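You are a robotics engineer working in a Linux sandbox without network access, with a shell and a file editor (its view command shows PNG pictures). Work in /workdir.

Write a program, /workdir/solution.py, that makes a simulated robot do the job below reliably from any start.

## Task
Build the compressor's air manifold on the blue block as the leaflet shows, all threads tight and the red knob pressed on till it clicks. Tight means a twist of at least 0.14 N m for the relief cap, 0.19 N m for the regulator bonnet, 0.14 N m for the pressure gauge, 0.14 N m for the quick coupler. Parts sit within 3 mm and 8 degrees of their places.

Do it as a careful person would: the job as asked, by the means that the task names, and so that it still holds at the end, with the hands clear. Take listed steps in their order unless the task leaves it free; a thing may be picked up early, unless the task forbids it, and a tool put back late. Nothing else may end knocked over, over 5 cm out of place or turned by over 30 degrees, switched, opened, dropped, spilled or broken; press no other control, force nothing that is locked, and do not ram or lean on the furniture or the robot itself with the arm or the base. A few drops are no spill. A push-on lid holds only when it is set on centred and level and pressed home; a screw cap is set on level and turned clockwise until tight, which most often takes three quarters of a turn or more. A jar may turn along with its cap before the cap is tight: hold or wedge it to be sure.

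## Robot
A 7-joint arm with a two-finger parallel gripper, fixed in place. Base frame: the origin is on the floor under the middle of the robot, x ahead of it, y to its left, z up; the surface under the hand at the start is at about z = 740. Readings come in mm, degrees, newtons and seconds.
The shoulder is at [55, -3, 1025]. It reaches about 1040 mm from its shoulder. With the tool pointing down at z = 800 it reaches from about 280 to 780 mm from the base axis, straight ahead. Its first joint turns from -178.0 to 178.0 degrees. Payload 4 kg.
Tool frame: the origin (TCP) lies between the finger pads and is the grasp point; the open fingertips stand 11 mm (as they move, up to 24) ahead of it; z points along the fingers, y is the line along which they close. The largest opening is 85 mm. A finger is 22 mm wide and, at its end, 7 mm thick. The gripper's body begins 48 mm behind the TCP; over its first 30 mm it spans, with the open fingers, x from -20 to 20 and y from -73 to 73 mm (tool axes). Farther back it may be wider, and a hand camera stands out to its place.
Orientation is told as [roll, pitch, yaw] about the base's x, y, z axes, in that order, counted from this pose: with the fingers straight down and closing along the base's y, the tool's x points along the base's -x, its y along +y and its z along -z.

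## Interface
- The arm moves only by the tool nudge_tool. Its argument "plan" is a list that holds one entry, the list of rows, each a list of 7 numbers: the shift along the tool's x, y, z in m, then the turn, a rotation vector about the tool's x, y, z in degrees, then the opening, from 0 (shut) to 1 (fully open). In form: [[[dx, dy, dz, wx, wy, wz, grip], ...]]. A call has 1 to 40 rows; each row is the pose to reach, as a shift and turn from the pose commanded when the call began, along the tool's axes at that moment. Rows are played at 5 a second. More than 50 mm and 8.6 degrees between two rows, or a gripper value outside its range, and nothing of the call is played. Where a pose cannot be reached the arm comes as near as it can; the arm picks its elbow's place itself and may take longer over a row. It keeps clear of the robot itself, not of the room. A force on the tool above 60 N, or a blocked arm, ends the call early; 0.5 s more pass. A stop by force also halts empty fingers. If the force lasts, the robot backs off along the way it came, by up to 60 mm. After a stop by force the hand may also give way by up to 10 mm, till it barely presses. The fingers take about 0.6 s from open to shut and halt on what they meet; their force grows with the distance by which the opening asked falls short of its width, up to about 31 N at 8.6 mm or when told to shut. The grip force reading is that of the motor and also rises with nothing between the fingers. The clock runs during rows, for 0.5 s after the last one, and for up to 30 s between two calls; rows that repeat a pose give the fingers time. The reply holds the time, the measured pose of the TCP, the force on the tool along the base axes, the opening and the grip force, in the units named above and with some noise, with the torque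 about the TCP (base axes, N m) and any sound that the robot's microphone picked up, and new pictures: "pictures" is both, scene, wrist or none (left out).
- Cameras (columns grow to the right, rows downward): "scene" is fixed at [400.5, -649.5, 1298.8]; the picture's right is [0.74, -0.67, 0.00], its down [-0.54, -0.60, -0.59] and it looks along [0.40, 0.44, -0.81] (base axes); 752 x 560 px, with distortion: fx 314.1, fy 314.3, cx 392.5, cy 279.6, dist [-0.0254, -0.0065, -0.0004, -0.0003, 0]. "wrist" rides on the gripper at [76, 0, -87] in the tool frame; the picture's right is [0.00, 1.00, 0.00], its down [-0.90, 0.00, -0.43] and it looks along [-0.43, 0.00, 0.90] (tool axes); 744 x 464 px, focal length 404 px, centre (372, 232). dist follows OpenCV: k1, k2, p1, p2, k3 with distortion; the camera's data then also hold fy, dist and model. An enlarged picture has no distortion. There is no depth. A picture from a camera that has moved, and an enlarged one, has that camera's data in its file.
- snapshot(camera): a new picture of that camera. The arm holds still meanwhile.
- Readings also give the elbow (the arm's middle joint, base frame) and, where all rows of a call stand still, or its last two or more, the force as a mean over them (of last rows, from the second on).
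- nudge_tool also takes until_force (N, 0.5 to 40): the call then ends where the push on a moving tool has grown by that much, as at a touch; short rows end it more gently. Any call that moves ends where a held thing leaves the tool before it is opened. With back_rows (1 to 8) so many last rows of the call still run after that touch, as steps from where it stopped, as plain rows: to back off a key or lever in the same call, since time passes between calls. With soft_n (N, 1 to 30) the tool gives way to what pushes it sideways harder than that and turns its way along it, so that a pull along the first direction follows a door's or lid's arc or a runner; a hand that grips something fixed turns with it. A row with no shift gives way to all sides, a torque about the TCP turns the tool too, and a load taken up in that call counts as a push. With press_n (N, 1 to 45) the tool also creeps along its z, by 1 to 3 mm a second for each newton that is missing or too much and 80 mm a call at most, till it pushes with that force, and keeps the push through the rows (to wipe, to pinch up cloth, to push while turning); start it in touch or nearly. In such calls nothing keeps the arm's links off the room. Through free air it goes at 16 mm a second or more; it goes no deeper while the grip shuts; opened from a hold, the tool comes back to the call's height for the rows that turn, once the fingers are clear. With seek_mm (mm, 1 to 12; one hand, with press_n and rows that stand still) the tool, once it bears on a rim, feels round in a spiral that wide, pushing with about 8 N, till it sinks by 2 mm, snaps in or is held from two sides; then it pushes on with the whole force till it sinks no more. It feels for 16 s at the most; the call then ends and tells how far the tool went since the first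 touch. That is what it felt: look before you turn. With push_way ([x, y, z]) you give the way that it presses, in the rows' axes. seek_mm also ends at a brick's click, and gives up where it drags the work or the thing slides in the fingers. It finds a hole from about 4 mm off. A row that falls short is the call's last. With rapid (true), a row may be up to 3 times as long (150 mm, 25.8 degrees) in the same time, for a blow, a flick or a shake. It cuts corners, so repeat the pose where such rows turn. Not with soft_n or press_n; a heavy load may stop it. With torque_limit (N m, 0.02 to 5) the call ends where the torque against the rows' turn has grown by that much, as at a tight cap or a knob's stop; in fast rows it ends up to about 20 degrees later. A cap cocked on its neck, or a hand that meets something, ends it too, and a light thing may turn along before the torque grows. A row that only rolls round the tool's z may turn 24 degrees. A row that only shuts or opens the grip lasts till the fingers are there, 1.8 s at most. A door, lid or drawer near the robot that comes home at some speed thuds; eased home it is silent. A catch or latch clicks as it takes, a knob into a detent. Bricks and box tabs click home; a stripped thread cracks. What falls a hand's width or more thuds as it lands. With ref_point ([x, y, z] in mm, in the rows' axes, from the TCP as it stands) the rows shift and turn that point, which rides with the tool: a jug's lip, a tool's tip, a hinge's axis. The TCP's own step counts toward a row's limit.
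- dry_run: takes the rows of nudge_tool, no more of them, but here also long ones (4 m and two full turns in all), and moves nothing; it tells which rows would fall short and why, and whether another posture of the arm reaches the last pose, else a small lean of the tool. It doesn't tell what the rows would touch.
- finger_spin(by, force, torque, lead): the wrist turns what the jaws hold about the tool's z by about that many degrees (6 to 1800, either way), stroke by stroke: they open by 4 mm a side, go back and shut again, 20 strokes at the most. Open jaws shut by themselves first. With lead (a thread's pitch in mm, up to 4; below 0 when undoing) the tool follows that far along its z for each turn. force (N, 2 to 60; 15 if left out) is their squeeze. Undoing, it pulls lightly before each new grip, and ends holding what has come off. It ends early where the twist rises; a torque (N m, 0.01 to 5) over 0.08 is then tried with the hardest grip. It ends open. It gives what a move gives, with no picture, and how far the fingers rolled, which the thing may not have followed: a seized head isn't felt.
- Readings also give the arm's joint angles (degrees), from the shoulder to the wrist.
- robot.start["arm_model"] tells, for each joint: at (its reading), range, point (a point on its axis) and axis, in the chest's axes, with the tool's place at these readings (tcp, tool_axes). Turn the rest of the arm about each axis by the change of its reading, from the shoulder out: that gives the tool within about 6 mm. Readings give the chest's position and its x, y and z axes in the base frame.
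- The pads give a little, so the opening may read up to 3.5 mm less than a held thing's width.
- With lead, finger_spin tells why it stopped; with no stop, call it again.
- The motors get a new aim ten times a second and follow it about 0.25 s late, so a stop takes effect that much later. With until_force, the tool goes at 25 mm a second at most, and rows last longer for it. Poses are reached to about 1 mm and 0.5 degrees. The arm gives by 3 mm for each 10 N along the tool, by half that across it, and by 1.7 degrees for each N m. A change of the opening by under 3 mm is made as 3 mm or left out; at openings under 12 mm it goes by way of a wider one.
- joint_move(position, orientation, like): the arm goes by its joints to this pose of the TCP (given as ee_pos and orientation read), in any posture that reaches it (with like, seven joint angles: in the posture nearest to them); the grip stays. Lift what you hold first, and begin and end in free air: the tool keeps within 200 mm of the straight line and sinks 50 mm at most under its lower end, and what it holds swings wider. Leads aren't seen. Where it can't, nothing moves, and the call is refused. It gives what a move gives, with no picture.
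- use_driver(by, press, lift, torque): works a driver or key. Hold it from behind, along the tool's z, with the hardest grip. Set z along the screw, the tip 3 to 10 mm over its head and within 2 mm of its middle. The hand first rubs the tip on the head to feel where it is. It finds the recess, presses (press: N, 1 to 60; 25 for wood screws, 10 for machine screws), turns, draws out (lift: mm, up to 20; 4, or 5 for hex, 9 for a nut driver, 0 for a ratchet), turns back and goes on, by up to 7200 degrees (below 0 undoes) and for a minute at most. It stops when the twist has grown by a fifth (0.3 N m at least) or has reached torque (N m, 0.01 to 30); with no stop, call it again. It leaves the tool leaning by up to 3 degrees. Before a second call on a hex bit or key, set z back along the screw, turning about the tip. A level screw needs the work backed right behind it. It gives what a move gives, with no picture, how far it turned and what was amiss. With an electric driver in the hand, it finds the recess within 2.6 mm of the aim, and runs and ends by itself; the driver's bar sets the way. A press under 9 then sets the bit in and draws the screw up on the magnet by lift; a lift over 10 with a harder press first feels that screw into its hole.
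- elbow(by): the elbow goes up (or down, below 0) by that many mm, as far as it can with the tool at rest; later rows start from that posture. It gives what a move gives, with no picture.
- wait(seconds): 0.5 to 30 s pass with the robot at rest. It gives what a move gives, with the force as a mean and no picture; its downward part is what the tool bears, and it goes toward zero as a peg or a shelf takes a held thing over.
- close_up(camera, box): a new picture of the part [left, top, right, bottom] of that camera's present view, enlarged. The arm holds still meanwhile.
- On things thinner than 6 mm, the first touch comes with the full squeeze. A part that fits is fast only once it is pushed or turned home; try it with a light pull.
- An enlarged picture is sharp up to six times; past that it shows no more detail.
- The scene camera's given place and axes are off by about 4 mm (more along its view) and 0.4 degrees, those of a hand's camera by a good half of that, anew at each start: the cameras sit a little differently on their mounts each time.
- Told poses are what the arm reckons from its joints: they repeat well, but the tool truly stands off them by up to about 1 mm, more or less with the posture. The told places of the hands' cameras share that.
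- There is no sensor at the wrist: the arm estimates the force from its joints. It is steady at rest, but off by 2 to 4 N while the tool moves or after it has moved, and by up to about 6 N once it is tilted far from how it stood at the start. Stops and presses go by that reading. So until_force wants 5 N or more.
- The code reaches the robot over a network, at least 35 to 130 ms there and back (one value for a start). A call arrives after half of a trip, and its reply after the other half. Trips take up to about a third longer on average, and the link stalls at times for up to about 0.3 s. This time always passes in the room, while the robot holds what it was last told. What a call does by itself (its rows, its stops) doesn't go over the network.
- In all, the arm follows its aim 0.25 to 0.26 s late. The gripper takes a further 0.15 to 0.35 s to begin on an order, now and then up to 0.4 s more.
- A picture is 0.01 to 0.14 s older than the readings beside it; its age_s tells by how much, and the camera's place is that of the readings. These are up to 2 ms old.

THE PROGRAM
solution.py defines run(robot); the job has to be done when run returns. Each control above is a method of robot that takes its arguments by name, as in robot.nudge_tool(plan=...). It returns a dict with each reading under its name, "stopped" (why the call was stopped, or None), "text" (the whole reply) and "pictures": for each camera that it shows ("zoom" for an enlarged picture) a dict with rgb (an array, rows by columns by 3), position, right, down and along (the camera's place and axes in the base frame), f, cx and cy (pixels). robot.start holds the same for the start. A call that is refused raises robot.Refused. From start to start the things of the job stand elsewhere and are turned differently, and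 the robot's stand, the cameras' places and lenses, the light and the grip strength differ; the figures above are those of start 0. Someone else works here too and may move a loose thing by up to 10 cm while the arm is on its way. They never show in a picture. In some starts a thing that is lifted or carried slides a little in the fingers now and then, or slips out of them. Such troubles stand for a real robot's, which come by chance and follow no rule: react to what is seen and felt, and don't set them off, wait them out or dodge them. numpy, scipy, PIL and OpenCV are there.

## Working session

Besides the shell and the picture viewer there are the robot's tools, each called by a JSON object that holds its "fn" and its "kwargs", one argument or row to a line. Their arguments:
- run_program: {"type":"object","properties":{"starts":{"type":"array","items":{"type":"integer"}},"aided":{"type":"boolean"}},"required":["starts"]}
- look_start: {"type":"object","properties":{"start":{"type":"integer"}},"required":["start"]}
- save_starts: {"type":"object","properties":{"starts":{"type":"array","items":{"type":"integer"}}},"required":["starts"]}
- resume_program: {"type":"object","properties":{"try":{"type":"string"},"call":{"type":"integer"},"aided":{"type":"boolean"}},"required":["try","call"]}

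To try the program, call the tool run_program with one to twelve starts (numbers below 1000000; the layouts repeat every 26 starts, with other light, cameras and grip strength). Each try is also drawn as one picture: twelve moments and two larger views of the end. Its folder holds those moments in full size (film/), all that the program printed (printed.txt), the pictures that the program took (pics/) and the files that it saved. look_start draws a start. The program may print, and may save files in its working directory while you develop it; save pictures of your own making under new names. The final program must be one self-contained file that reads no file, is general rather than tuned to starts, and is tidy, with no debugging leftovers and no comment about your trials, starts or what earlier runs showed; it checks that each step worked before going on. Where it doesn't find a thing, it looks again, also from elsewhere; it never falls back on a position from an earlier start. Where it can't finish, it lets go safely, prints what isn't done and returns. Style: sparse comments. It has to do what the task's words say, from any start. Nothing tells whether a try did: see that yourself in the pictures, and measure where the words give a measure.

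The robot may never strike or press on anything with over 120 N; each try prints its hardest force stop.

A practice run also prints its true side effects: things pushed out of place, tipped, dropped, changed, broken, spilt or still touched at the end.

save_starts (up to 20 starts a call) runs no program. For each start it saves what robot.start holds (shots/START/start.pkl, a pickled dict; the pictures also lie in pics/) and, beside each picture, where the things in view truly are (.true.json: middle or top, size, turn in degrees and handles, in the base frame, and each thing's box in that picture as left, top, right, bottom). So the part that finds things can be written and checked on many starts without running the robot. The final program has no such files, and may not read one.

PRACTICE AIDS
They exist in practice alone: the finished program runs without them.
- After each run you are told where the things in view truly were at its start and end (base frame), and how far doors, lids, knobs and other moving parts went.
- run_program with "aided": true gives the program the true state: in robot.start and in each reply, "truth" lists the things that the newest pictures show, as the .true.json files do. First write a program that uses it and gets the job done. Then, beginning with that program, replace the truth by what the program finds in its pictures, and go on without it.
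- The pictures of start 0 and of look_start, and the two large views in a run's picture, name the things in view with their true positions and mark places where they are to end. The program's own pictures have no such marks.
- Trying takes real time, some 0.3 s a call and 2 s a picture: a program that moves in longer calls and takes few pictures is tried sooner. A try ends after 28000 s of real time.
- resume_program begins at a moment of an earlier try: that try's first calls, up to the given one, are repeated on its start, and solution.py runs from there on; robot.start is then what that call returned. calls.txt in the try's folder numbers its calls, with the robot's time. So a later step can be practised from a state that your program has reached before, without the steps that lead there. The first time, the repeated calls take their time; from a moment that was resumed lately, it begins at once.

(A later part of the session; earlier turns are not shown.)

```bash
cd /workdir && cat src/00_head.py src/05_hand.py src/10_view.py src/15_parts.py
```

```text
"""Builds the air manifold: finds the block and the parts with the hand camera, then fits them in the leaflet's order."""
from functools import lru_cache

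import cv2
import numpy as np
from scipy import ndimage
from scipy.spatial import ConvexHull
from scipy.spatial.transform import Rotation

# Lengths are in mm, angles in degrees, forces in N, torques in N m.
X, Y, Z = np.eye(3)
TOOL_DOWN = np.diag([-1.0, 1.0, -1.0])
CAMERA_AT = np.array([76.0, 0.0, -87.0])
CAMERA_ALONG = np.array([-0.43, 0.0, 0.903])
UPPER_ARM, FOREARM, WRIST = 420.8, 314.3, 309.5
TABLE_GUESS = 740.0

BLOCK_HALF = np.array([152.5, 30.0])
BLOCK_HEIGHT = 36.0
RIM_HEIGHT = 14.0
# Ports: place along the block, height and radius of the mouth's edge.
PORTS = {
    'outer': (-127.5, 0.0, 7.97),
    'inner': (-77.6, 0.0, 7.97),
    'gauge': (-17.6, 0.0, 6.28),
    'regulator': (58.4, RIM_HEIGHT, 19.65),
    'relief': (124.8, RIM_HEIGHT, 7.78),
}
TABLE, BRASS, RED, BLACK, WHITE, STEEL, WOOD, BLUE, KNOWN = range(9)


class Trouble(Exception):
    pass


def unit(v):
    v = np.asarray(v, float)
    return v / np.maximum(np.linalg.norm(v, axis=-1, keepdims=True), 1e-12)


def norm(v):
    return np.linalg.norm(v, axis=-1)


def rotation(vector):
    return Rotation.from_rotvec(np.array(vector, float), degrees=True).as_matrix()


def rotation_vector(matrix):
    return Rotation.from_matrix(matrix).as_rotvec(degrees=True)


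def angle_between(a, b):
    return np.degrees(np.arccos(np.clip((unit(a) * unit(b)).sum(-1), -1, 1)))


def wrap(angle):
    return (angle + 180) % 360 - 180


def dot(a, b):
    return (a * b).sum(-1)


def over(value, limit):
    return np.maximum(value - limit, 0)


def heading(yaw):
    yaw = np.radians(yaw)
    return np.stack([np.cos(yaw), np.sin(yaw), np.zeros_like(yaw)], -1)


def yaw_of(v):
    return np.degrees(np.arctan2(v[..., 1], v[..., 0]))


def frame_along(z, near_x=None):
    z = unit(z)
    if near_x is None or norm(np.cross(z, near_x)) < 1e-6:
        near_x = X if abs(z[0]) < 0.9 else Y
    x = unit(near_x - z * (z @ near_x))
    return np.column_stack([x, np.cross(z, x), z])


def tool_frame(yaw, pitch=0.0):
    return rotation(Z * yaw) @ TOOL_DOWN @ rotation(Y * pitch)


def lattice(*axes):
    return np.stack(np.meshgrid(*axes, indexing='ij'), -1).reshape(-1, len(axes))


def span(low, high, step):
    return np.linspace(low, high, max(2, int(np.ceil(abs(high - low) / step)) + 1))


# ---------------------------------------------------------------- the gripper's shape

def tip_ahead(gap):
    return 10.2 + 57.15 * (np.sqrt(1 - ((gap / 2 - 5) / 57.15) ** 2) - 0.755)


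def finger_bars(gap):
    """One finger's links as bars in the tool's yz plane: both ends, half thickness, half width along x."""
    y, z = gap / 2, tip_ahead(gap)
    knuckle = np.interp(gap, (0, 43, 85), (55, 61, 62)), np.interp(gap, (0, 43, 85), (-63, -75, -87))
    return [((y + 3.5, z - 3.5), (y + 3.5, z - 34), 3.5, 11.0),
            ((y + 9.5, z - 9.5), (y + 9.5, z - 40), 3.5, 7.5),
            ((y + 8, z - 45), (y + 25.5, z - 51), 6.5, 14.0),
            ((y + 7.5, z - 44), (13, -77), 6.0, 19.5),
            ((y + 25.5, z - 51), knuckle, 6.5, 14.0)]


def finger_links(gap, grow=0.0, step=1e3):
    """Points on each link of both fingers, in the tool frame."""
    links = []
    for start, end, thick, wide in finger_bars(gap):
        start, end = np.array([0, *start]), np.array([0, *end])
        along, length = unit(end - start), norm(end - start)
        thick, wide = thick + grow, wide + grow
        grid = lattice(span(-wide, wide, step), (-thick, thick), span(-thick, length + thick, step))
        points = start + grid @ np.array([X, np.cross(along, X), along])
        links += [points, points * [1, -1, 1]]
    return links



def box_faces(spans, step):
    points = lattice(*(span(low, high, step) for low, high in spans))
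    return points[((points == points.min(0)) | (points == points.max(0))).any(1)]


@lru_cache(maxsize=None)
def hand_cloud(gap):
    """Points on the hand and wrist in the tool frame, and the room that each needs."""
    links = finger_links(gap, step=4.5)
    boxes = [((-15, 15), (-24, 24), (-70, -49)), ((-20, 20), (-42, 42), (-102, -72)), ((-55, -33), (-18, 18), (-118, -84)),
             ((38, 97), (-22, 22), (-118, -83)), ((38, 78), (-44, 44), (-166, -138))]
    groups = [(np.vstack(links[:4]), 0.8), (np.vstack(links[4:]), 2.5), (box_faces(boxes[0], 5), 2.5)]
    groups += [(box_faces(box, 9), 5.0) for box in boxes[1:]]
    groups += [(circle(Z * z, 40, 24)[0], 6.0) for z in span(-95, -165, 12)]
    groups += [(circle(Z * z, 50, 20)[0], 12.0) for z in span(-185, -WRIST - 50, 20)]
    return np.vstack([points for points, _ in groups]), np.concatenate([np.full(len(points), need) for points, need in groups])


def fingertip_cloud(gap):
    z = tip_ahead(gap)
    half = np.vstack([lattice(span(-11, 11, 7.5), (gap / 2, gap / 2 + 7), (z, z - 14)),
                      lattice((-7.5, 0, 7.5), (gap / 2 + 13,), (z - 6, z - 20))])
    return np.vstack([half, half * [1, -1, 1]])

# ---------------------------------------------------------------- pictures

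class View:
    """A picture with its camera; mount is the hand camera's error (shift and turn in its own axes)."""

    def __init__(self, picture, mount=np.zeros(6), gap=None):
        self.f, self.cx, self.cy = picture['f'], picture['cx'], picture['cy']
        self.rgb = np.ascontiguousarray(picture['rgb'][..., :3])
        if picture.get('dist') is not None:
            lens = np.array([[self.f, 0, self.cx], [0, picture.get('fy', self.f), self.cy], [0, 0, 1]])
            self.rgb = cv2.undistort(self.rgb, lens, np.array(picture['dist'], float))
        self.height, self.width = self.rgb.shape[:2]
        self.told_at = np.array(picture['position'], float)
        axes = np.column_stack([picture['right'], picture['down'], picture['along']])
        self.told_axes = Rotation.from_matrix(axes).as_matrix()
        self.set_mount(mount)
        self.tone = cv2.GaussianBlur(self.rgb.astype(np.float32), (0, 0), 0.8)
        self.free = np.ones((self.height, self.width), bool)
        if gap is not None:
            self.mask_fingers(gap)

    def set_mount(self, mount):
        self.at = self.told_at + self.told_axes @ mount[:3]
        self.axes = self.told_axes @ rotation(mount[3:])

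    def mask_fingers(self, gap):
        along = unit(CAMERA_ALONG)
        tool = self.told_axes @ np.array([Y, np.cross(along, Y), along])
        tcp = self.told_at - tool @ CAMERA_AT
        mask = np.zeros((self.height, self.width), np.uint8)
        for link in finger_links(gap, grow=0.4):
            self.cover(mask, tcp + link @ tool.T)
        self.free = mask == 0

    def project(self, points):
        local = (points - self.at) @ self.axes
        return local[..., :2] / np.maximum(local[..., 2:], 1.0) * self.f + [self.cx, self.cy]

    def scale(self, point):
        return self.f / np.maximum((point - self.at) @ self.axes[:, 2], 1.0)

    def on_level(self, pixels, z):
        flat = (np.asarray(pixels, float) - [self.cx, self.cy]) / self.f
        rays = np.concatenate([flat, np.ones_like(flat[..., :1])], -1) @ self.axes.T
        return self.at + rays * ((z - self.at[2]) / np.minimum(rays[..., 2:], -1e-3))

    def lookup(self, pixels):
        """Rows, columns and whether the pixels are in sight."""
        u, v = np.rint(pixels[..., 0]).astype(int), np.rint(pixels[..., 1]).astype(int)
        inside = (u >= 1) & (u < self.width - 1) & (v >= 1) & (v < self.height - 1)
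        u, v = np.clip(u, 0, self.width - 1), np.clip(v, 0, self.height - 1)
        return v, u, inside & self.free[v, u]

    def shades(self):
        """Redness, blueness and lightness on a logarithmic scale."""
        logs = np.log(self.tone + 6)
        return np.dstack([logs[..., 0] - logs[..., 1], logs[..., 2] - logs[..., 1], logs.max(-1)])

    def colours(self, table):
        """Each pixel's material, judged against the table's shade."""
        shades = self.shades()
        like_table = self.free & (abs(shades[..., :2] - table[:2]).max(-1) < 0.06)
        if like_table.mean() > 0.1:
            table = np.median(shades[like_table][::7], 0)
        red, blue, light = cv2.split(shades - table)
        tests = [(~self.free, KNOWN), ((red > 0.45) & (blue > -0.22), RED),
                 ((red > 0.03) & (blue < -0.12 - 0.85 * red), BRASS), ((blue > 0.15) & (red < -0.05), BLUE),
                 (light < -1.45, BLACK), (red - blue > 0.21, WOOD), (self.tone[..., 0] > 245, WHITE), (red + blue < 0.1, TABLE),
                 (light < -0.5, BLACK), (light > 0.3, WHITE)]
        return np.select(*zip(*tests), STEEL).astype(np.uint8)

    def cover(self, mask, points, value=1):
        """Fills the outline of a convex cloud of points."""
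        points = points[(points - self.at) @ self.axes[:, 2] > 20]
        if len(points) > 2:
            cv2.fillConvexPoly(mask, cv2.convexHull(self.project(points).round().astype(np.int32)), value)

    def find_edges(self, points, tangents, reach):
        """The strongest edge near each model point: its offset in mm, its strength and the offset's gradient."""
        pixels = self.project(points)
        along = unit(self.project(points + 0.05 * tangents) - pixels)
        normal = np.column_stack([-along[:, 1], along[:, 0]])
        scale = self.scale(points)
        reach = max(reach * np.median(scale), 1.5)
        steps = np.arange(-np.ceil(reach) - 2, np.ceil(reach) + 2.1, 0.5)
        line = pixels[:, None] + normal[:, None] * steps[:, None]
        profile = 0
        for side in (-1.5, 0.0, 1.5):
            at = (line + side * along[:, None]).astype(np.float32)
            profile = profile + cv2.remap(self.tone, at[..., 0], at[..., 1], cv2.INTER_LINEAR) / 3
        change = profile[:, 2:] - profile[:, :-2]
        grey = change.mean(-1, keepdims=True)
        slope = np.sqrt(grey[..., 0] ** 2 + 3 * ((change - grey) ** 2).sum(-1))
        slope = slope * self.lookup(line[:, 1:-1])[2]
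        left, mid, right = slope[:, :-2], slope[:, 1:-1], slope[:, 2:]
        steps = steps[2:-2]
        merit = np.sqrt(mid) * np.exp(-0.5 * (steps / reach) ** 2) * (mid >= left) * (mid > right) * (left * right > 0)
        rows, best = np.arange(len(points)), merit.argmax(1)
        a, b, c = left[rows, best], mid[rows, best], right[rows, best]
        offset = steps[best] + 0.25 * (a - c) / np.minimum(a - 2 * b + c, -1e-6)
        found = (merit[rows, best] > 0) & self.lookup(pixels)[2]
        flat = (pixels - [self.cx, self.cy]) / self.f
        gradient = np.column_stack([normal, -(normal * flat).sum(1)]) @ self.axes.T
        return np.where(found, offset / scale, 0.0), b * found, gradient


def table_shade(views):
    """The commonest shade in the views."""
    shades = np.vstack([view.shades()[view.free][::11] for view in views])
    shade = np.median(shades, 0)
    for _ in range(5):
        shade = np.median(shades[abs(shades[:, :2] - shade[:2]).max(1) < 0.06], 0)
    return shade


def circle(centre, radius, count=48):
    angles = np.arange(count) * 360.0 / count
    return centre + radius * heading(angles), heading(angles + 90)


def robust_solve(jacobian, offset, weight, reach, prior, pull):
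    """Reweighted least squares step with a Gaussian prior."""
    step = np.zeros(jacobian.shape[1])
    for _ in range(5):
        w = weight / (1 + ((offset - jacobian @ step) / (0.4 * reach)) ** 2) ** 2
        step = np.linalg.solve((jacobian * w[:, None]).T @ jacobian + prior, (jacobian.T * w) @ offset + prior @ pull)
    return step


# ---------------------------------------------------------------- the block

class Block:
    """Middle of the top face, and the heading from the couplers' end to the relief valve's."""

    def __init__(self, centre, yaw):
        self.centre, self.yaw = np.array(centre, float), yaw

    @property
    def axes(self):
        return rotation(Z * self.yaw)

    @property
    def table(self):
        return self.centre[2] - BLOCK_HEIGHT

    def place(self, local):
        return self.centre + np.asarray(local, float) @ self.axes.T

    def port(self, name):
        return self.place(X * PORTS[name][0])

    def edges(self):
        pieces = [circle(np.array([along, 0, height]), radius) for along, height, radius in PORTS.values()]
        for side in (-1, 1):
            for run, across, k in ((X, Y, 0), (Y, X, 1)):
                steps = span(2 - BLOCK_HALF[k], BLOCK_HALF[k] - 2, 2.0)[:, None]
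                pieces.append((steps * run + side * BLOCK_HALF[1 - k] * across, np.tile(run, (len(steps), 1))))
        points, tangents = (np.vstack(p) for p in zip(*pieces))
        return self.place(points), tangents @ self.axes.T


def blue_mask(rgb):
    r, g, b = cv2.split(cv2.GaussianBlur(rgb.astype(np.float32), (0, 0), 1.0))
    return (b > 1.3 * r + 8) & (b > 1.08 * g)


def spot_block(view):
    """A first guess of the block from a picture that shows all of it."""
    level = TABLE_GUESS + BLOCK_HEIGHT
    blue = blue_mask(view.rgb)
    labels, count = ndimage.label(ndimage.binary_opening(blue))
    best, best_miss = None, 45.0
    for index in np.nonzero(np.bincount(labels.ravel())[1:] > 150)[0] + 1:
        pixels = np.argwhere(labels == index)[:, ::-1]
        flat = view.on_level(pixels, level)[:, :2].astype(np.float32)
        corners = cv2.boxPoints(cv2.minAreaRect(flat))
        length, width = sorted((corners[1] - corners[0], corners[2] - corners[1]), key=norm, reverse=True)
        middle = np.append(corners.mean(0), level)
        # The sides show too and shift the outline toward the camera.
        skirt = (middle - view.at) * BLOCK_HEIGHT / (view.at[2] - level + BLOCK_HEIGHT) * [1, 1, 0]
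        miss = sum(abs(norm(side) - 2 * half - abs(unit(side) @ skirt[:2]))
                   for side, half in ((length, BLOCK_HALF[0]), (width, BLOCK_HALF[1])))
        if miss < best_miss:
            best, best_miss = Block(middle + skirt / 2, float(yaw_of(length))), miss
    if best is not None:
        cups = [circle(best.place([side * PORTS['regulator'][0], 0, 8]), 13)[0] for side in (1, -1)]
        covered = [blue[view.lookup(view.project(cup))[:2]].mean() for cup in cups]
        best.yaw += 180 * (covered[0] > covered[1])
    return best


def search_block(block, views):
    """The best of the fits from a spread of first guesses."""
    guesses = [Block(block.place(shift), block.yaw) for shift in lattice(span(-40, 40, 10), (-10, 0, 10), (0,))]
    fits = [fit_block(guess, views, np.zeros(6), (8, 5, 3, 2, 1), mount_slack=(2.5, 0.3)) for guess in guesses]
    return max(fits, key=lambda fit: fit[2])[0]


def fit_block(block, views, mount, reaches, slack=(30, 30, 3, 10), mount_slack=(1e-3, 1e-3), hidden=None):
    """Fits the block, and the camera's mount with it, to the edges; gives the share of edges that agree."""
    block, mount = Block(block.centre, block.yaw), np.array(mount, float)
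    prior = np.diag(1 / np.concatenate([slack, np.repeat(mount_slack, 3)]) ** 2)
    moved = np.zeros(10)
    for reach in reaches:
        points, tangents = block.edges()
        rows = []
        for view in views:
            view.set_mount(mount)
            offset, strength, gradient = view.find_edges(points, tangents, reach)
            turn = np.radians(np.cross(points - block.centre, gradient)[:, 2])
            swing = np.radians(np.cross(points - view.at, gradient))
            weight = strength / (strength + 6) * min(1.0, view.scale(block.centre) / 3)
            seen = view.lookup(view.project(points))[2]
            if hidden is not None:
                seen &= ~hidden(view.at, points)
            rows.append(np.column_stack([gradient, turn, -gradient @ view.axes, -swing @ view.axes, offset, weight])[seen])
        rows = np.vstack(rows)
        step = robust_solve(rows[:, :10], rows[:, 10], rows[:, 11], reach, prior, -moved)
        moved += step
        block.centre += step[:3]
        block.yaw += step[3]
        mount += step[4:]
    for view in views:
        view.set_mount(mount)
    agree = (abs(rows[:, 10] - rows[:, :10] @ step) < 0.5) & (rows[:, 11] > 0.1)
    return block, mount, agree.mean() if len(rows) > 60 else 0.0



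# ---------------------------------------------------------------- the parts

class Kind:
    """A turned shape, the way up that it is fitted, from the foot: each step's top, radius and colour.

    hold is the step to grip, tips the height at which the fingers end when it is fitted, tilts the ways it can lie.
    """

    def __init__(self, name, steps, hold=0, tips=0.0, tilts=(90.0,), bevel=0.3):
        self.name, self.hold, self.tips, self.tilts, self.bevel = name, hold, tips, tilts, bevel
        self.tops, self.radii, self.colours = (np.array(column) for column in zip(*steps))
        self.bottoms = np.append(0.0, self.tops[:-1])
        self.length, self.radius, self.width = self.tops[-1], self.radii.max(), 2 * self.radii[hold]
        self.reach = np.hypot(self.length / 2, self.radius)

    def rest_height(self, axis):
        """Height of the middle over the surface that the part rests on."""
        ends = np.stack([self.bottoms, self.tops]) - self.length / 2
        return (self.radii * np.sqrt(max(0.0, 1 - axis[2] ** 2)) - ends * axis[2]).max()


POPPET = Kind('relief poppet', [(2.7, 6.3, BLACK), (18.2, 6.1, RED), (26, 3.65, RED)], hold=1, tips=10)
SMALL_SPRING = Kind('small spring', [(24, 6.1, STEEL)], hold=0, tips=11)
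CAP = Kind('relief cap', [(18, 14.15, BRASS), (50, 11.75, BRASS)], hold=0, tips=5, tilts=(94.2,))
PIN = Kind('valve pin', [(17, 5.0, BRASS), (20.4, 8.45, BLACK), (30.4, 8.45, BRASS), (31, 8.0, BRASS)], hold=2, tips=19)
PISTON = Kind('regulator piston', [(23.5, 18.05, WHITE), (32, 6.85, WHITE)], hold=0, tips=11, tilts=(90, 144.2))
LARGE_SPRING = Kind('large spring', [(32, 10.55, BRASS)], hold=0, tips=15, bevel=0.7)
BONNET = Kind('regulator bonnet', [(28.4, 26.3, BLACK), (33.4, 25.6, BLACK), (63.1, 16.0, BLACK), (75, 5, STEEL)],
              hold=2, tips=42, tilts=(107.7, 90))
KNOB = Kind('regulator knob', [(21, 19.2, RED), (23.7, 19.1, RED), (25, 18.15, RED)], hold=0, tips=7)
GAUGE = Kind('pressure gauge', [(10, 4.9, BRASS), (17.6, 7.5, BRASS), (39.2, 20.9, STEEL), (40, 20.35, STEEL)],
             hold=2, tips=21, tilts=(90, 48.2))
COUPLER = Kind('quick coupler', [(10, 6.3, BRASS), (19.8, 10.75, BRASS), (25.9, 9.55, BRASS), (48, 12.65, STEEL)], hold=3, tips=28)
KINDS = (POPPET, SMALL_SPRING, CAP, PIN, PISTON, LARGE_SPRING, BONNET, KNOB, GAUGE, COUPLER, COUPLER)


class Part:
    def __init__(self, kind, middle, axis):
        self.kind, self.middle, self.axis = kind, np.array(middle, float), unit(axis)
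        self.reach = kind.reach

    @classmethod
    def standing(cls, kind, foot):
        return cls(kind, foot + Z * kind.length / 2, Z)

    @classmethod
    def resting(cls, kind, spot, axis):
        return cls(kind, spot + Z * kind.rest_height(axis), axis)

    def at(self, height):
        return self.middle + self.axis * (height - self.kind.length / 2)

    @property
    def foot(self):
        return self.at(0.0)

    @property
    def tilt(self):
        return angle_between(self.axis, Z)

    def seen_from(self, at, frame):
        return Part(self.kind, (self.middle - at) @ frame, self.axis @ frame)

    def carried_to(self, at, frame):
        return Part(self.kind, at + frame @ self.middle, frame @ self.axis)

    def moved(self, shift, turn=np.zeros(3), pivot=None):
        pivot = self.middle if pivot is None else pivot
        return self.seen_from(pivot, np.eye(3)).carried_to(pivot + shift, rotation(turn))

    def distance(self, points):
        shift = points - self.foot
        height = shift @ self.axis
        radius = np.sqrt(np.maximum((shift * shift).sum(-1) - height ** 2, 0))
        kind = self.kind
        out = radius[..., None] - kind.radii
        past = np.maximum(kind.bottoms - height[..., None], height[..., None] - kind.tops)
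        return (np.hypot(np.maximum(out, 0), np.maximum(past, 0)) + np.minimum(np.maximum(out, past), 0)).min(-1)

    def pierce(self, eye, points, shrink=0.0):
        """Where the rays from the eye through the points (at 1) enter each step; infinite where they miss it."""
        frame, kind = frame_along(self.axis), self.kind
        start, rays = (eye - self.foot) @ frame, (points - eye) @ frame
        a = (rays[:, :2] ** 2).sum(1, keepdims=True) + 1e-9
        b = rays[:, :2] @ start[:2, None]
        root = b * b - a * (start[:2] @ start[:2] - (kind.radii - shrink) ** 2)
        wide = np.sqrt(np.maximum(root, 0))
        rise = np.where(abs(rays[:, 2:]) < 1e-9, 1e-9, rays[:, 2:])
        low, high = (kind.bottoms + shrink - start[2]) / rise, (kind.tops - shrink - start[2]) / rise
        enter = np.maximum((-b - wide) / a, np.minimum(low, high))
        leave = np.minimum((-b + wide) / a, np.maximum(low, high))
        return np.where((root > 0) & (enter < leave), enter, np.inf)

    def hides(self, eye, points, shrink=0.3):
        return self.pierce(eye, points, shrink).min(1) < 1

    def clouds(self, grow=0.0):
        """Points on both rims of each step."""
        frame, kind = frame_along(self.axis), self.kind
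        return [self.foot + np.vstack([circle(Z * z, radius + grow, 16)[0] for z in (bottom - grow, top + grow)]) @ frame.T
                for bottom, top, radius in zip(kind.bottoms, kind.tops, kind.radii)]

    def edges(self, eye):
        """Points and tangents on the outline and the rims that can be seen from the eye."""
        frame, kind = frame_along(self.axis, eye - self.middle), self.kind
        away, bevel = ((eye - self.foot) @ frame)[0], kind.bevel
        pieces = []
        for bottom, top, radius in zip(kind.bottoms, kind.tops, kind.radii):
            pieces += [circle(Z * z, radius - bevel, int(5 * radius)) for z in (bottom + bevel, top - bevel)]
            if away > 2 * radius:
                heights = span(bottom + 1, top - 1, 1.0)[:, None] * Z
                for side in (-1, 1):
                    rim = radius * heading(side * np.degrees(np.arccos(radius / away)))
                    pieces.append((rim + heights, np.tile(Z, (len(heights), 1))))
        points, tangents = (np.vstack(p) @ frame.T for p in zip(*pieces))
        points = points + self.foot
        seen = self.pierce(eye, points, bevel + 0.03).min(1) > 1
        return points[seen], tangents[seen]


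def fit_part(part, views, reaches, slack, frame=np.eye(3), hidden=None, pivot=None):
    """Fits a part to the edges; slack is how far it may shift along and turn about the frame's axes."""
    prior = np.diag(1 / np.array(slack, float) ** 2)
    moved, pivot = np.zeros(6), part.middle if pivot is None else pivot
    for reach in reaches:
        rows = []
        for view in views:
            points, tangents = part.edges(view.at)
            seen = view.lookup(view.project(points))[2]
            if hidden is not None:
                seen &= ~hidden(view.at, points)
            if seen.sum() > 5:
                offset, strength, gradient = view.find_edges(points[seen], tangents[seen], reach)
                turn = np.radians(np.cross(points[seen] - pivot, gradient))
                weight = strength / (strength + 4) * min(1.0, view.scale(part.middle) / 3)
                rows.append(np.column_stack([gradient @ frame, turn @ frame, offset, weight, strength]))
        if not rows:
            return part, 0.0
        rows = np.vstack(rows)
        step = robust_solve(rows[:, :6], rows[:, 6], rows[:, 7], reach, prior, -moved)
        moved += step
        part, pivot = part.moved(frame @ step[:3], frame @ step[3:], pivot), pivot + frame @ step[:3]
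    agree = (abs(rows[:, 6] - rows[:, :6] @ step) < 0.45) & (rows[:, 8] > 3)
    return part, agree.mean()
```

```bash
cd /workdir && cat src/20_world.py src/30_arm.py
```

```text
# ---------------------------------------------------------------- the bench

class Solid:
    """A convex body."""

    def __init__(self, corners):
        self.corners, self.middle = corners, corners.mean(0)
        self.reach = norm(corners - self.middle).max()
        self.planes = np.unique(ConvexHull(corners).equations.round(4), axis=0)

    def distance(self, points):
        return (points @ self.planes[:, :3].T + self.planes[:, 3]).max(-1)

    def hides(self, eye, points):
        start, end = (p @ self.planes[:, :3].T + self.planes[:, 3] + 0.3 for p in (eye, points))
        cross = start / np.where(abs(start - end) < 1e-9, 1e-9, start - end)
        enter = np.where(start > end, cross, 0).max(1).clip(0)
        leave = np.where(start <= end, cross, 1).min(1).clip(max=1)
        return enter < leave

    def clouds(self, grow=0.0):
        corners = self.corners + grow * np.sign(self.corners - self.middle)
        share = span(0, 1, 0.1)[:, None, None, None]
        return [(corners * share + corners[:, None] * (1 - share)).reshape(-1, 3)]


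# The fixture, measured from the middle of the block's top: spans of boxes, then feet, heights and radii of studs.
RACKS = [((67.5, 317.5), (-140, -100), (-36, -12)), ((-297.5, -77.5), (-140, -100), (-36, -12))]
FITTINGS = [((80, 105), (-46, 46), (-36, -32)), ((-115, -90), (-46, 46), (-36, -32)), ((152, 176), (-8, 8), (-26, -10))]
PEGS = [((102.5, -120, -12), 8, 6.5), ((227.5, -120, -12), 13, 3.5)]
STUDS = [((PORTS['regulator'][0], 0, 0), RIM_HEIGHT, 21.8), ((PORTS['relief'][0], 0, 0), RIM_HEIGHT, 9.8)]
STUDS += [((x, -120, -12), 0.5, 4.2) for x in (75.5, 309.5, -85.5, -289.5)]
LEAFLET = np.array([(x, y, z) for x in (-210, 210) for y, z in ((0, 0), (-135, 266), (-193, 0))], float)
ZONE_LOW, ZONE_HIGH = np.array([-520.0, -340.0]), np.array([520.0, 330.0])


def find_leaflet(block, views, colours):
    """The wedge whose white front, with the bare table round it, agrees best with the pictures."""
    front = span(-200, 200, 20)[:, None] * X
    sides = [np.array([x, -135 * k, 266 * k]) for x in (-205, 205) for k in span(0.02, 0.3, 0.04)]
    paper = np.vstack([front + [0, -2.5, 5], sides])
    bare = np.vstack([front + Y * 4, lattice((-215, 215), span(-10, 4, 2), (0,))])
    best = np.array([0.0, -220.0, 0.0])
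    for steps in ((span(-140, 140, 10), span(-70, 70, 5), span(-12, 12, 2)),
                  (span(-10, 10, 2), span(-6, 6, 1), span(-2, 2, 0.4))):
        tries = best + lattice(*steps)
        turns = np.stack([heading(tries[:, 2]), heading(tries[:, 2] + 90), np.tile(Z, (len(tries), 1))], 1)
        feet = tries * [1, 1, 0] - Z * BLOCK_HEIGHT
        score = 0
        for points, wanted in ((paper, (WHITE, STEEL)), (bare, (TABLE,))):
            points = block.place(feet[:, None] + points @ turns)
            votes, counts = 0, 0
            for view, colour in zip(views, colours):
                rows, columns, seen = view.lookup(view.project(points))
                votes, counts = votes + seen * np.isin(colour[rows, columns], wanted), counts + seen
            score = score + (votes / np.maximum(counts, 1)).mean(1) / 2
        index = np.argmax(score > score.max() - 1e-9)
        best = tries[score > score.max() - 0.01].mean(0)
    if score[index] > 0.7:
        return Solid(block.place(best * [1, 1, 0] - Z * BLOCK_HEIGHT + LEAFLET @ rotation(Z * best[2]).T))


class Bench:
    """All that stands on the table: the fixture, the leaflet, the parts, and other things as a field of distances."""
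    CELL = 8.0

    def __init__(self, block, views):
        self.shade = table_shade(views)
        self.loose, self.fitted, self.field = [], [], None
        self.set_block(block)
        self.leaflet = find_leaflet(block, views, [view.colours(self.shade) for view in views])

    def set_block(self, block):
        self.block, self.table = block, block.table
        body = [(-half, half) for half in BLOCK_HALF] + [(-BLOCK_HEIGHT, 0)]
        self.body, *boxes = (Solid(block.place(lattice(*box))) for box in [body] + RACKS + FITTINGS)
        self.racks, self.fittings = boxes[:len(RACKS)], boxes[len(RACKS):]
        studs = [Part.standing(Kind('stud', [(height, radius, STEEL)]), block.place(foot)) for foot, height, radius in PEGS + STUDS]
        self.pegs = studs[:len(PEGS)]
        self.fittings += studs[len(PEGS):]

    def things(self, skip=()):
        things = [self.body, self.leaflet] + self.racks + self.pegs + self.fittings + self.loose + self.fitted
        return [thing for thing in things if thing is not None and not any(thing is other for other in skip)]

    def level(self, spots):
        """Height of the surface under the spots."""
        level = np.full(spots.shape[:-1], self.table)
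        for box in self.racks + [self.body]:
            level[box.distance(spots * [1, 1, 0] + Z * (self.table + 10)) < 0] = box.corners[:, 2].max()
        return level

    def sunk(self, points):
        """Whether any point of each set lies inside the block or a rack."""
        return np.any([box.distance(points).min(-1) < 0 for box in self.racks + [self.body]], 0)

    def room(self, points, skip=(), limit=30.0):
        """Distance from each point to the nearest thing but the table, up to a limit."""
        flat = points.reshape(-1, 3)
        room = np.full(len(flat), limit)
        if self.field is not None:
            cells = ((flat - self.block.centre) @ self.block.axes - self.field_low) / self.CELL
            room = np.minimum(room, ndimage.map_coordinates(self.field, cells.T, order=1, mode='nearest'))
        low, high = flat.min(0), flat.max(0)
        for thing in self.things(skip):
            if norm(thing.middle - np.clip(thing.middle, low, high)) < thing.reach + limit:
                near = np.nonzero(((flat - thing.middle) ** 2).sum(1) < (thing.reach + limit) ** 2)[0]
                room[near] = np.minimum(room[near], thing.distance(flat[near]))
        return room.reshape(points.shape[:-1])

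    def hidden(self, eye, points, skip=()):
        hidden = np.zeros(len(points), bool)
        middle = points.mean(0)
        for thing in self.things(skip):
            if norm(np.cross(thing.middle - eye, unit(middle - eye))) < thing.reach + norm(points - middle).max():
                hidden |= thing.hides(eye, points)
        return hidden

    def unexplained(self, view, skip=()):
        """The view's colours, with all that is already known struck out."""
        colours = view.colours(self.shade)
        mask = np.zeros_like(colours)
        for box in self.racks + [self.body]:
            view.cover(mask, box.clouds(1.0)[0])
        top = np.zeros_like(colours)
        for box in self.racks:
            view.cover(top, box.corners[box.corners[:, 2] > box.middle[2]])
        colours[(mask > top) & np.isin(colours, (BLACK, TABLE))] = KNOWN
        plain = [self.body] + self.racks + self.pegs
        for thing in self.things(list(skip) + plain):
            for cloud in thing.clouds(1.0):
                view.cover(colours, cloud, KNOWN)
        colours[[0, -1]] = colours[:, [0, -1]] = KNOWN
        return colours

    def map_others(self, views):
        """Carves away all space through which some view sees the table or a known thing."""
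        self.field_low = np.append(ZONE_LOW - 200, -BLOCK_HEIGHT)
        axes = [np.arange(low, high, self.CELL) for low, high in zip(self.field_low, np.append(ZONE_HIGH + 200, 400))]
        local = lattice(*axes).reshape(*map(len, axes), 3)
        clear = []
        for view in views:
            free = np.isin(view.colours(self.shade), (TABLE, KNOWN)).astype(np.uint8)
            for thing in self.things():
                for cloud in thing.clouds(6.0):
                    view.cover(free, cloud)
            clear.append(cv2.morphologyEx(free, cv2.MORPH_CLOSE, np.ones((7, 7), np.uint8)) > 0)
        full = np.zeros(local.shape[:3], bool)
        standing = np.ones(local.shape[:2], bool)
        for level in range(full.shape[2]):
            points = self.block.place(local[:, :, level][standing])
            carved, watched = np.zeros((2, len(points)), bool)
            for view, free in zip(views, clear):
                rows, columns, seen = view.lookup(view.project(points))
                carved |= seen & free[rows, columns]
                watched |= seen
            if level == 0:
                near = local[:, :, 0][standing]
                carved |= (near[:, 1] > 200) & (abs(near[:, 0]) < 450) & ~watched
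            standing[standing] = ~carved
            if level == 0:
                standing = ndimage.binary_opening(standing, np.ones((2, 2), bool))
            full[:, :, level] = standing
        self.field = (ndimage.distance_transform_edt(~full) - 0.5) * self.CELL if full.any() else None


# ---------------------------------------------------------------- finding parts

# How well each colour in the picture (columns) bears out a material (rows); the first row is for a part's surroundings.
MERIT = np.array([[0.0, -0.5, -0.5, -0.2, -0.4, -0.3, 0.0, 0.0, 0.0],
                  [-1.0, 1.0, -1.0, -0.3, 0.2, -0.3, -0.1, -0.3, 0.0],
                  [-1.0, -1.0, 1.0, -0.2, -0.5, -0.7, -0.3, -0.3, 0.0],
                  [-1.0, -0.5, -0.3, 1.0, -1.0, 0.4, -0.5, -0.3, 0.0],
                  [-1.0, -1.0, -1.0, -0.5, 1.0, 0.6, -0.5, -0.3, 0.0],
                  [-0.3, -0.7, -1.0, 0.2, 0.8, 1.0, -0.2, -0.3, 0.0]], np.float32)
NO_SHIFT = np.zeros((1, 3))


def lying_axis(tilt, yaw):
    return rotation(Z * yaw) @ rotation(Y * tilt) @ Z


def resting_axes(kind):
    """For each way that the kind can rest, the directions of its axis."""
    return [[Z], [-Z]] + [[lying_axis(tilt, yaw) for yaw in range(0, 360, 15)] for tilt in kind.tilts]


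def judge(part, shifts, views, colours):
    """How well the colours bear out the part at each shift: the share of its outline, and the area."""
    step = max(1.1, part.reach / 11)
    line = np.arange(-np.ceil(part.reach / step) - 3, np.ceil(part.reach / step) + 3.5) * step
    merit, seen, areas = 0.0, 0.0, []
    for view, colour in zip(views, colours):
        centres = view.project(part.middle + shifts)
        if not (abs(centres - [view.width / 2, view.height / 2]) < [view.width / 2, view.height / 2]).all(1).any():
            continue
        points = part.middle + lattice(line, line) @ frame_along(part.middle - view.at)[:, :2].T
        entry = part.pierce(view.at, points)
        material = np.where(entry.min(1) < np.inf, part.kind.colours[entry.argmin(1)], 0)
        used = cv2.dilate((material > 0).astype(np.uint8).reshape(len(line), -1), np.ones((3, 3), np.uint8), iterations=2).ravel() > 0
        pixels = np.rint(centres[:, None] + view.project(points[used]) - view.project(part.middle)).astype(int)
        found = colour[pixels[..., 1].clip(0, view.height - 1), pixels[..., 0].clip(0, view.width - 1)]
        merit = merit + MERIT[material[used], found].sum(1)
        seen = seen + (found[:, material[used] > 0] != KNOWN).sum(1)
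        areas.append((material > 0).sum())
    if not areas:
        return np.zeros(len(shifts)), np.zeros(len(shifts))
    share = merit / np.maximum(seen, 0.8 * np.mean(areas))
    return share, share * np.mean(areas) * step ** 2


def favour(part, bench):
    """Upright parts are likelier than others, springs on their rack most of all, and parts far out the least."""
    upright = part.tilt < 10
    racked = upright and part.kind in (SMALL_SPRING, LARGE_SPRING) and part.foot[2] > bench.table + 10
    far = abs((part.middle - bench.block.centre) @ bench.block.axes[:, 0]) > 410
    return 1 + 0.2 * upright + 0.8 * racked - 0.5 * far


def candidates(kind, spots, bench, views, colours):
    """The likeliest resting pose of this kind in each patch of spots that shows its colours."""
    spots = spots * [1, 1, 0] + Z * bench.level(spots)[:, None]
    wanted = MERIT[kind.colours].max(0) > 0.5
    masks = []
    for view, colour in zip(views, colours):
        size = int(max(5, kind.radius * view.scale(spots.mean(0)))) | 1
        masks.append(cv2.blur(wanted[colour].astype(np.float32), (size, size)) > 0.3)
    likely = np.zeros(len(spots), bool)
    for height in (kind.radius, kind.length / 2 + 4):
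        votes, counts = 0, 0
        for view, colour, blobs in zip(views, colours, masks):
            rows, columns, seen = view.lookup(view.project(spots + Z * height))
            near = blobs[rows, columns]
            votes, counts = votes + seen * near, counts + seen * ((colour[rows, columns] != KNOWN) | (near > 0))
        likely |= votes > 0.55 * counts
    spots = spots[likely]
    if not len(spots):
        return []
    found = []
    patches = np.unique(np.floor(spots / [48, 48, 5]), axis=0, return_inverse=True)[1].ravel()
    for patch in np.unique(patches):
        group = spots[patches == patch]
        first = group[len(group) // 2]
        for axes in resting_axes(kind):
            best = (0.0, None)
            for axis in axes:
                part = Part.resting(kind, first, axis)
                share, area = judge(part, group - first, views, colours)
                worth = share * area * (share > 0.2) * favour(part, bench)
                if worth.max() > best[0]:
                    worth[bench.sunk(np.vstack(part.clouds(-2.5)) + (group - first)[:, None])] = 0
                    if worth.max() > best[0]:
                        best = worth.max(), Part(kind, part.middle + group[worth.argmax()] - first, axis)
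            if best[1] is not None:
                found.append(best)
    return sorted(found, key=lambda entry: -entry[0])


def refine(part, bench, views, own=None, reaches=(3, 2, 1.5, 1, 0.7)):
    """Fits a resting part to the edges; own is its entry on the bench."""
    turn = 8 if 30 < part.tilt < 150 else 0.01
    return fit_part(part, views, reaches, (3, 3, 0.05, 0.05, 0.05, turn),
                    hidden=lambda eye, points: bench.hidden(eye, points, [own]))


def socket_down(part, views):
    """The knob, end for end if need be: its ends differ only by the dark socket in its foot."""
    frame, votes = frame_along(part.axis), 0.0
    for view in views:
        facing = part.axis @ unit(view.at - part.middle)
        end = part.at(part.kind.length * (facing > 0))
        rings = [view.lookup(view.project(end + circle(Z * 0, radius)[0] @ frame.T)) for radius in (3.5, 11)]
        inner, outer = (view.tone[rows, columns, 0] for rows, columns, _ in rings)
        if rings[1][2].all() and abs(facing) > 0.2:
            votes += abs(facing) * (-1 if (np.percentile(inner, 25) < 0.75 * np.median(outer)) == (facing > 0) else 1)
    return Part(part.kind, part.middle, part.axis * (-1 if votes < 0 else 1))


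def best_fit(guesses, bench, views, colours, own=None):
    """The guess that colours and edges bear out best, its score and the share of its edges that agree."""
    fits = []
    for guess in guesses:
        part, agree = refine(guess, bench, views, own)
        fits.append((part, judge(part, NO_SHIFT, views, colours)[0][0] + agree + 0.2 * (part.tilt < 10), agree))
    part, score, agree = max(fits, key=lambda fit: fit[1])
    if part.kind is KNOB:
        part = refine(socket_down(part, views), bench, views, own)[0]
    return part, score, agree


def recognise(part, bench, views):
    """The part's pose from closer views."""
    colours = [bench.unexplained(view, [part]) for view in views]
    spots = part.middle + lattice(span(-15, 15, 1.5), span(-15, 15, 1.5), (0,))
    guesses = [guess for _, guess in candidates(part.kind, spots, bench, views, colours)[:6]]
    return best_fit([part] + guesses, bench, views, colours, part)


def add_parts(kinds, spots, bench, views, mistakes=()):
    """Puts the wanted kinds on the bench, those that explain most of the pictures first."""
    colours = [bench.unexplained(view) for view in views]
    queue = [entry for kind in dict.fromkeys(kinds) for entry in candidates(kind, spots, bench, views, colours)
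             if not any(old.kind is kind and norm(old.middle - entry[1].middle) < radius for old, radius in mistakes)]
    wanted = list(kinds)
    while queue and wanted:
        queue.sort(key=lambda entry: entry[0])
        worth, part = queue.pop()
        core = part.at(span(2, part.kind.length - 2, 3)[:, None])
        if part.kind not in wanted or any(other.distance(core).min() < 1 for other in bench.loose):
            continue
        share, area = (value[0] for value in judge(part, NO_SHIFT, views, colours))
        if share > 0.3 and share * area * favour(part, bench) < 0.75 * worth:
            queue.append((share * area * favour(part, bench), part))
        elif share > 0.3:
            rivals = [other for other_worth, other in queue[::-1] if other.kind is part.kind
                      and other_worth > 0.6 * worth and norm(other.middle - part.middle) < part.reach]
            part = best_fit([part] + rivals[:4], bench, views, colours)[0]
            wanted.remove(part.kind)
            bench.loose.append(part)
            for view, colour in zip(views, colours):
                for cloud in part.clouds(1.5):
                    view.cover(colour, cloud, KNOWN)
# ---------------------------------------------------------------- the arm

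def split_lean(frame):
    """A tool frame as its lean from straight down (a rotation vector) and its yaw."""
    axis = np.cross(-Z, frame[:, 2])
    lean = unit(axis) * angle_between(-Z, frame[:, 2])
    return lean, float(yaw_of((rotation(-lean) @ frame @ TOOL_DOWN)[:, 0]))


def between(start, end, step, turn=8.4):
    """Poses in even steps after the start, up to the end."""
    shift, spin = end[0] - start[0], rotation_vector(start[1].T @ end[1])
    count = int(max(1, np.ceil(norm(shift) / step), np.ceil(norm(spin) / turn)))
    return [(start[0] + shift * k / count, start[1] @ rotation(spin * k / count)) for k in range(1, count + 1)]


class Arm:
    def __init__(self, robot):
        self.robot = robot
        self.clicked = False
        self.read(robot.start)
        self.sync()
        self.opening = min(self.gap, 85.0)
        self.mount = np.zeros(6)
        points = np.array(robot.start['arm_model']['point'])
        self.shoulder = robot.start['chest position'] + np.append(points[0, :2], points[1, 2])

    def read(self, reply):
        self.at = np.array(reply['ee_pos'], float)
        self.frame = Rotation.from_euler('xyz', reply['orientation'], degrees=True).as_matrix() @ TOOL_DOWN
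        self.gap = reply['finger_gap']
        self.joints = np.array(reply['joint angles'], float)
        self.force = np.array(reply.get('mean force', reply['contact_force']), float)
        self.twist = reply['ft_torque'][2]
        self.clicked |= any(word in line for line in reply['text'].split('\n') if line.startswith('heard') for word in ('snap', 'click'))
        return reply

    @property
    def flipped(self):
        """Whether the wrist is bent the wrong way, which leaves it little range."""
        return self.joints[5] < 0

    def sync(self):
        """Counts further rows from the measured pose."""
        self.aim, self.aim_frame = self.at.copy(), self.frame.copy()

    def rows(self, poses, openings):
        rows, last = [], np.zeros(3)
        for (at, frame), opening in zip(poses, openings):
            turn = rotation_vector(self.aim_frame.T @ frame)
            last = min(turn, turn - 360 * unit(turn), key=lambda turn: norm(turn - last))
            rows.append([float(v) for v in (*((at - self.aim) @ self.aim_frame / 1000), *last, np.clip(opening / 85, 0, 1))])
        return rows

    def play(self, poses, openings=None, **options):
        """Runs the poses as rows; gives the reason if the call was stopped."""
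        openings = openings or [self.opening] * len(poses)
        reply = self.read(self.robot.nudge_tool(plan=[self.rows(poses, openings)], **options))
        self.aim, self.aim_frame, self.opening = poses[-1][0].copy(), poses[-1][1], openings[-1]
        if reply['stopped']:
            self.sync()
        return reply['stopped']

    def off(self, at, frame):
        return max(norm(at - self.at), 2 * norm(rotation_vector(self.frame.T @ frame)))

    def follow(self, poses, step=48.0, **options):
        starts = [(self.aim, self.aim_frame)] + poses
        poses = [pose for start, end in zip(starts, poses) for pose in between(start, end, step)]
        for k in range(0, len(poses), 20):
            stopped = self.play(poses[k:k + 20], **options)
            if stopped:
                return stopped

    def move(self, at, frame=None, step=45.0, rest=0, **options):
        return self.follow([(at, self.aim_frame if frame is None else frame)] * (1 + rest), step, **options)

    def settle(self, at, frame):
        """Takes out what the arm stands off the pose."""
        for _ in range(3):
            if norm(at - self.at) < 0.25 and norm(rotation_vector(self.frame.T @ frame)) < 0.25:
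                break
            self.sync()
            self.move(at, frame, rest=1)

    def roll(self, angle):
        """Poses that turn the tool clockwise about its own axis, and a last one at rest."""
        count = int(max(1, np.ceil(abs(angle) / 22)))
        return [(self.aim, self.aim_frame @ rotation(Z * angle * min(1, k / count))) for k in range(1, count + 2)]

    def grip(self, opening):
        self.play([(self.aim, self.aim_frame)] * 2, [opening] * 2)

    def posture(self, at, frame):
        """With the elbow up: the wrist's distance from the shoulder, and the last three joints."""
        tool = frame[..., 2]
        wrist = at - WRIST * tool - self.shoulder
        stretch, way = norm(wrist)[..., None], unit(wrist)
        side = unit(np.cross(Z, way))
        along = (UPPER_ARM ** 2 - FOREARM ** 2 + stretch ** 2) / (2 * stretch)
        forearm = wrist - way * along - np.cross(way, side) * np.sqrt(over(UPPER_ARM ** 2, along ** 2))
        hinge = unit(np.cross(forearm, tool))
        roll = np.degrees(np.arctan2(dot(hinge, frame[..., 0]), -dot(hinge, frame[..., 1])))
        return stretch[..., 0], angle_between(side, hinge), angle_between(forearm, tool), roll

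    def ceiling(self, at, frame):
        """The greatest height that the tool reaches over these places."""
        wrist = at - WRIST * frame[..., 2] - self.shoulder
        return at[..., 2] - wrist[..., 2] + np.sqrt(over(726 ** 2, norm(wrist[..., :2]) ** 2))

    def strain(self, at, frame):
        """How awkward the poses are for the arm; from 10 on they are out of reach."""
        stretch, twist, bend, roll = self.posture(at, frame)
        terms = (over(stretch, 660) / 66, over(340, stretch) / 65, over(twist, 60) / 55,
                 over(bend, 96) / 16, over(40, bend) / 24, over(abs(roll), 60) / 100)
        return sum(np.where(term < 1, term ** 2, 10 * term) for term in terms)

    def swing(self, start, end, roll):
        """Poses from start to end that turn the way the last joint's range allows; roll is that joint at the start."""
        (lean0, yaw0), (lean1, yaw1) = split_lean(start[1]), split_lean(end[1])
        bearings = yaw_of(np.array([start[0], end[0]]) - self.shoulder)
        turn = self.posture(*end)[3] - roll + wrap(bearings[1] - bearings[0])
        turn += wrap(yaw1 - yaw0 - turn)
        count = int(max(1, np.ceil(norm(end[0] - start[0]) / 45), np.ceil((abs(turn) + norm(lean1 - lean0)) / 8.3)))
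        return [(start[0] + (end[0] - start[0]) * k, rotation(lean0 + (lean1 - lean0) * k) @ tool_frame(yaw0 + turn * k))
                for k in np.arange(1, count + 1) / count]

    def look(self, target=None, half=None):
        """The hand camera's picture, or the part of it that shows half mm round the target."""
        if target is None:
            picture = self.robot.snapshot(camera='wrist')['pictures']['wrist']
            self.lens = picture['f'], picture['cx'], picture['cy'], picture['rgb'].shape[1::-1]
            return View(picture, self.mount, self.gap)
        f, cx, cy, size = self.lens
        along = unit(CAMERA_ALONG)
        local = np.array([Y, np.cross(along, Y), along]) @ ((target - self.at) @ self.frame - CAMERA_AT) - self.mount[:3]
        size = np.array(size, float)
        box = size * np.clip(2 * half * f / local[2] / size[1], 1 / 6, 1)
        corner = np.clip(local[:2] / local[2] * f + [cx, cy] - box / 2, 0, size - box)
        reply = self.robot.close_up(camera='wrist', box=[int(round(v)) for v in (*corner, *(corner + box))])
        return View(reply['pictures']['zoom'], self.mount, self.gap)


def camera_pose(target, distance, frame):
    """The tool's pose that puts the target in the middle of the hand camera's picture."""
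    return target - frame @ (unit(CAMERA_ALONG) * distance + CAMERA_AT), frame
```

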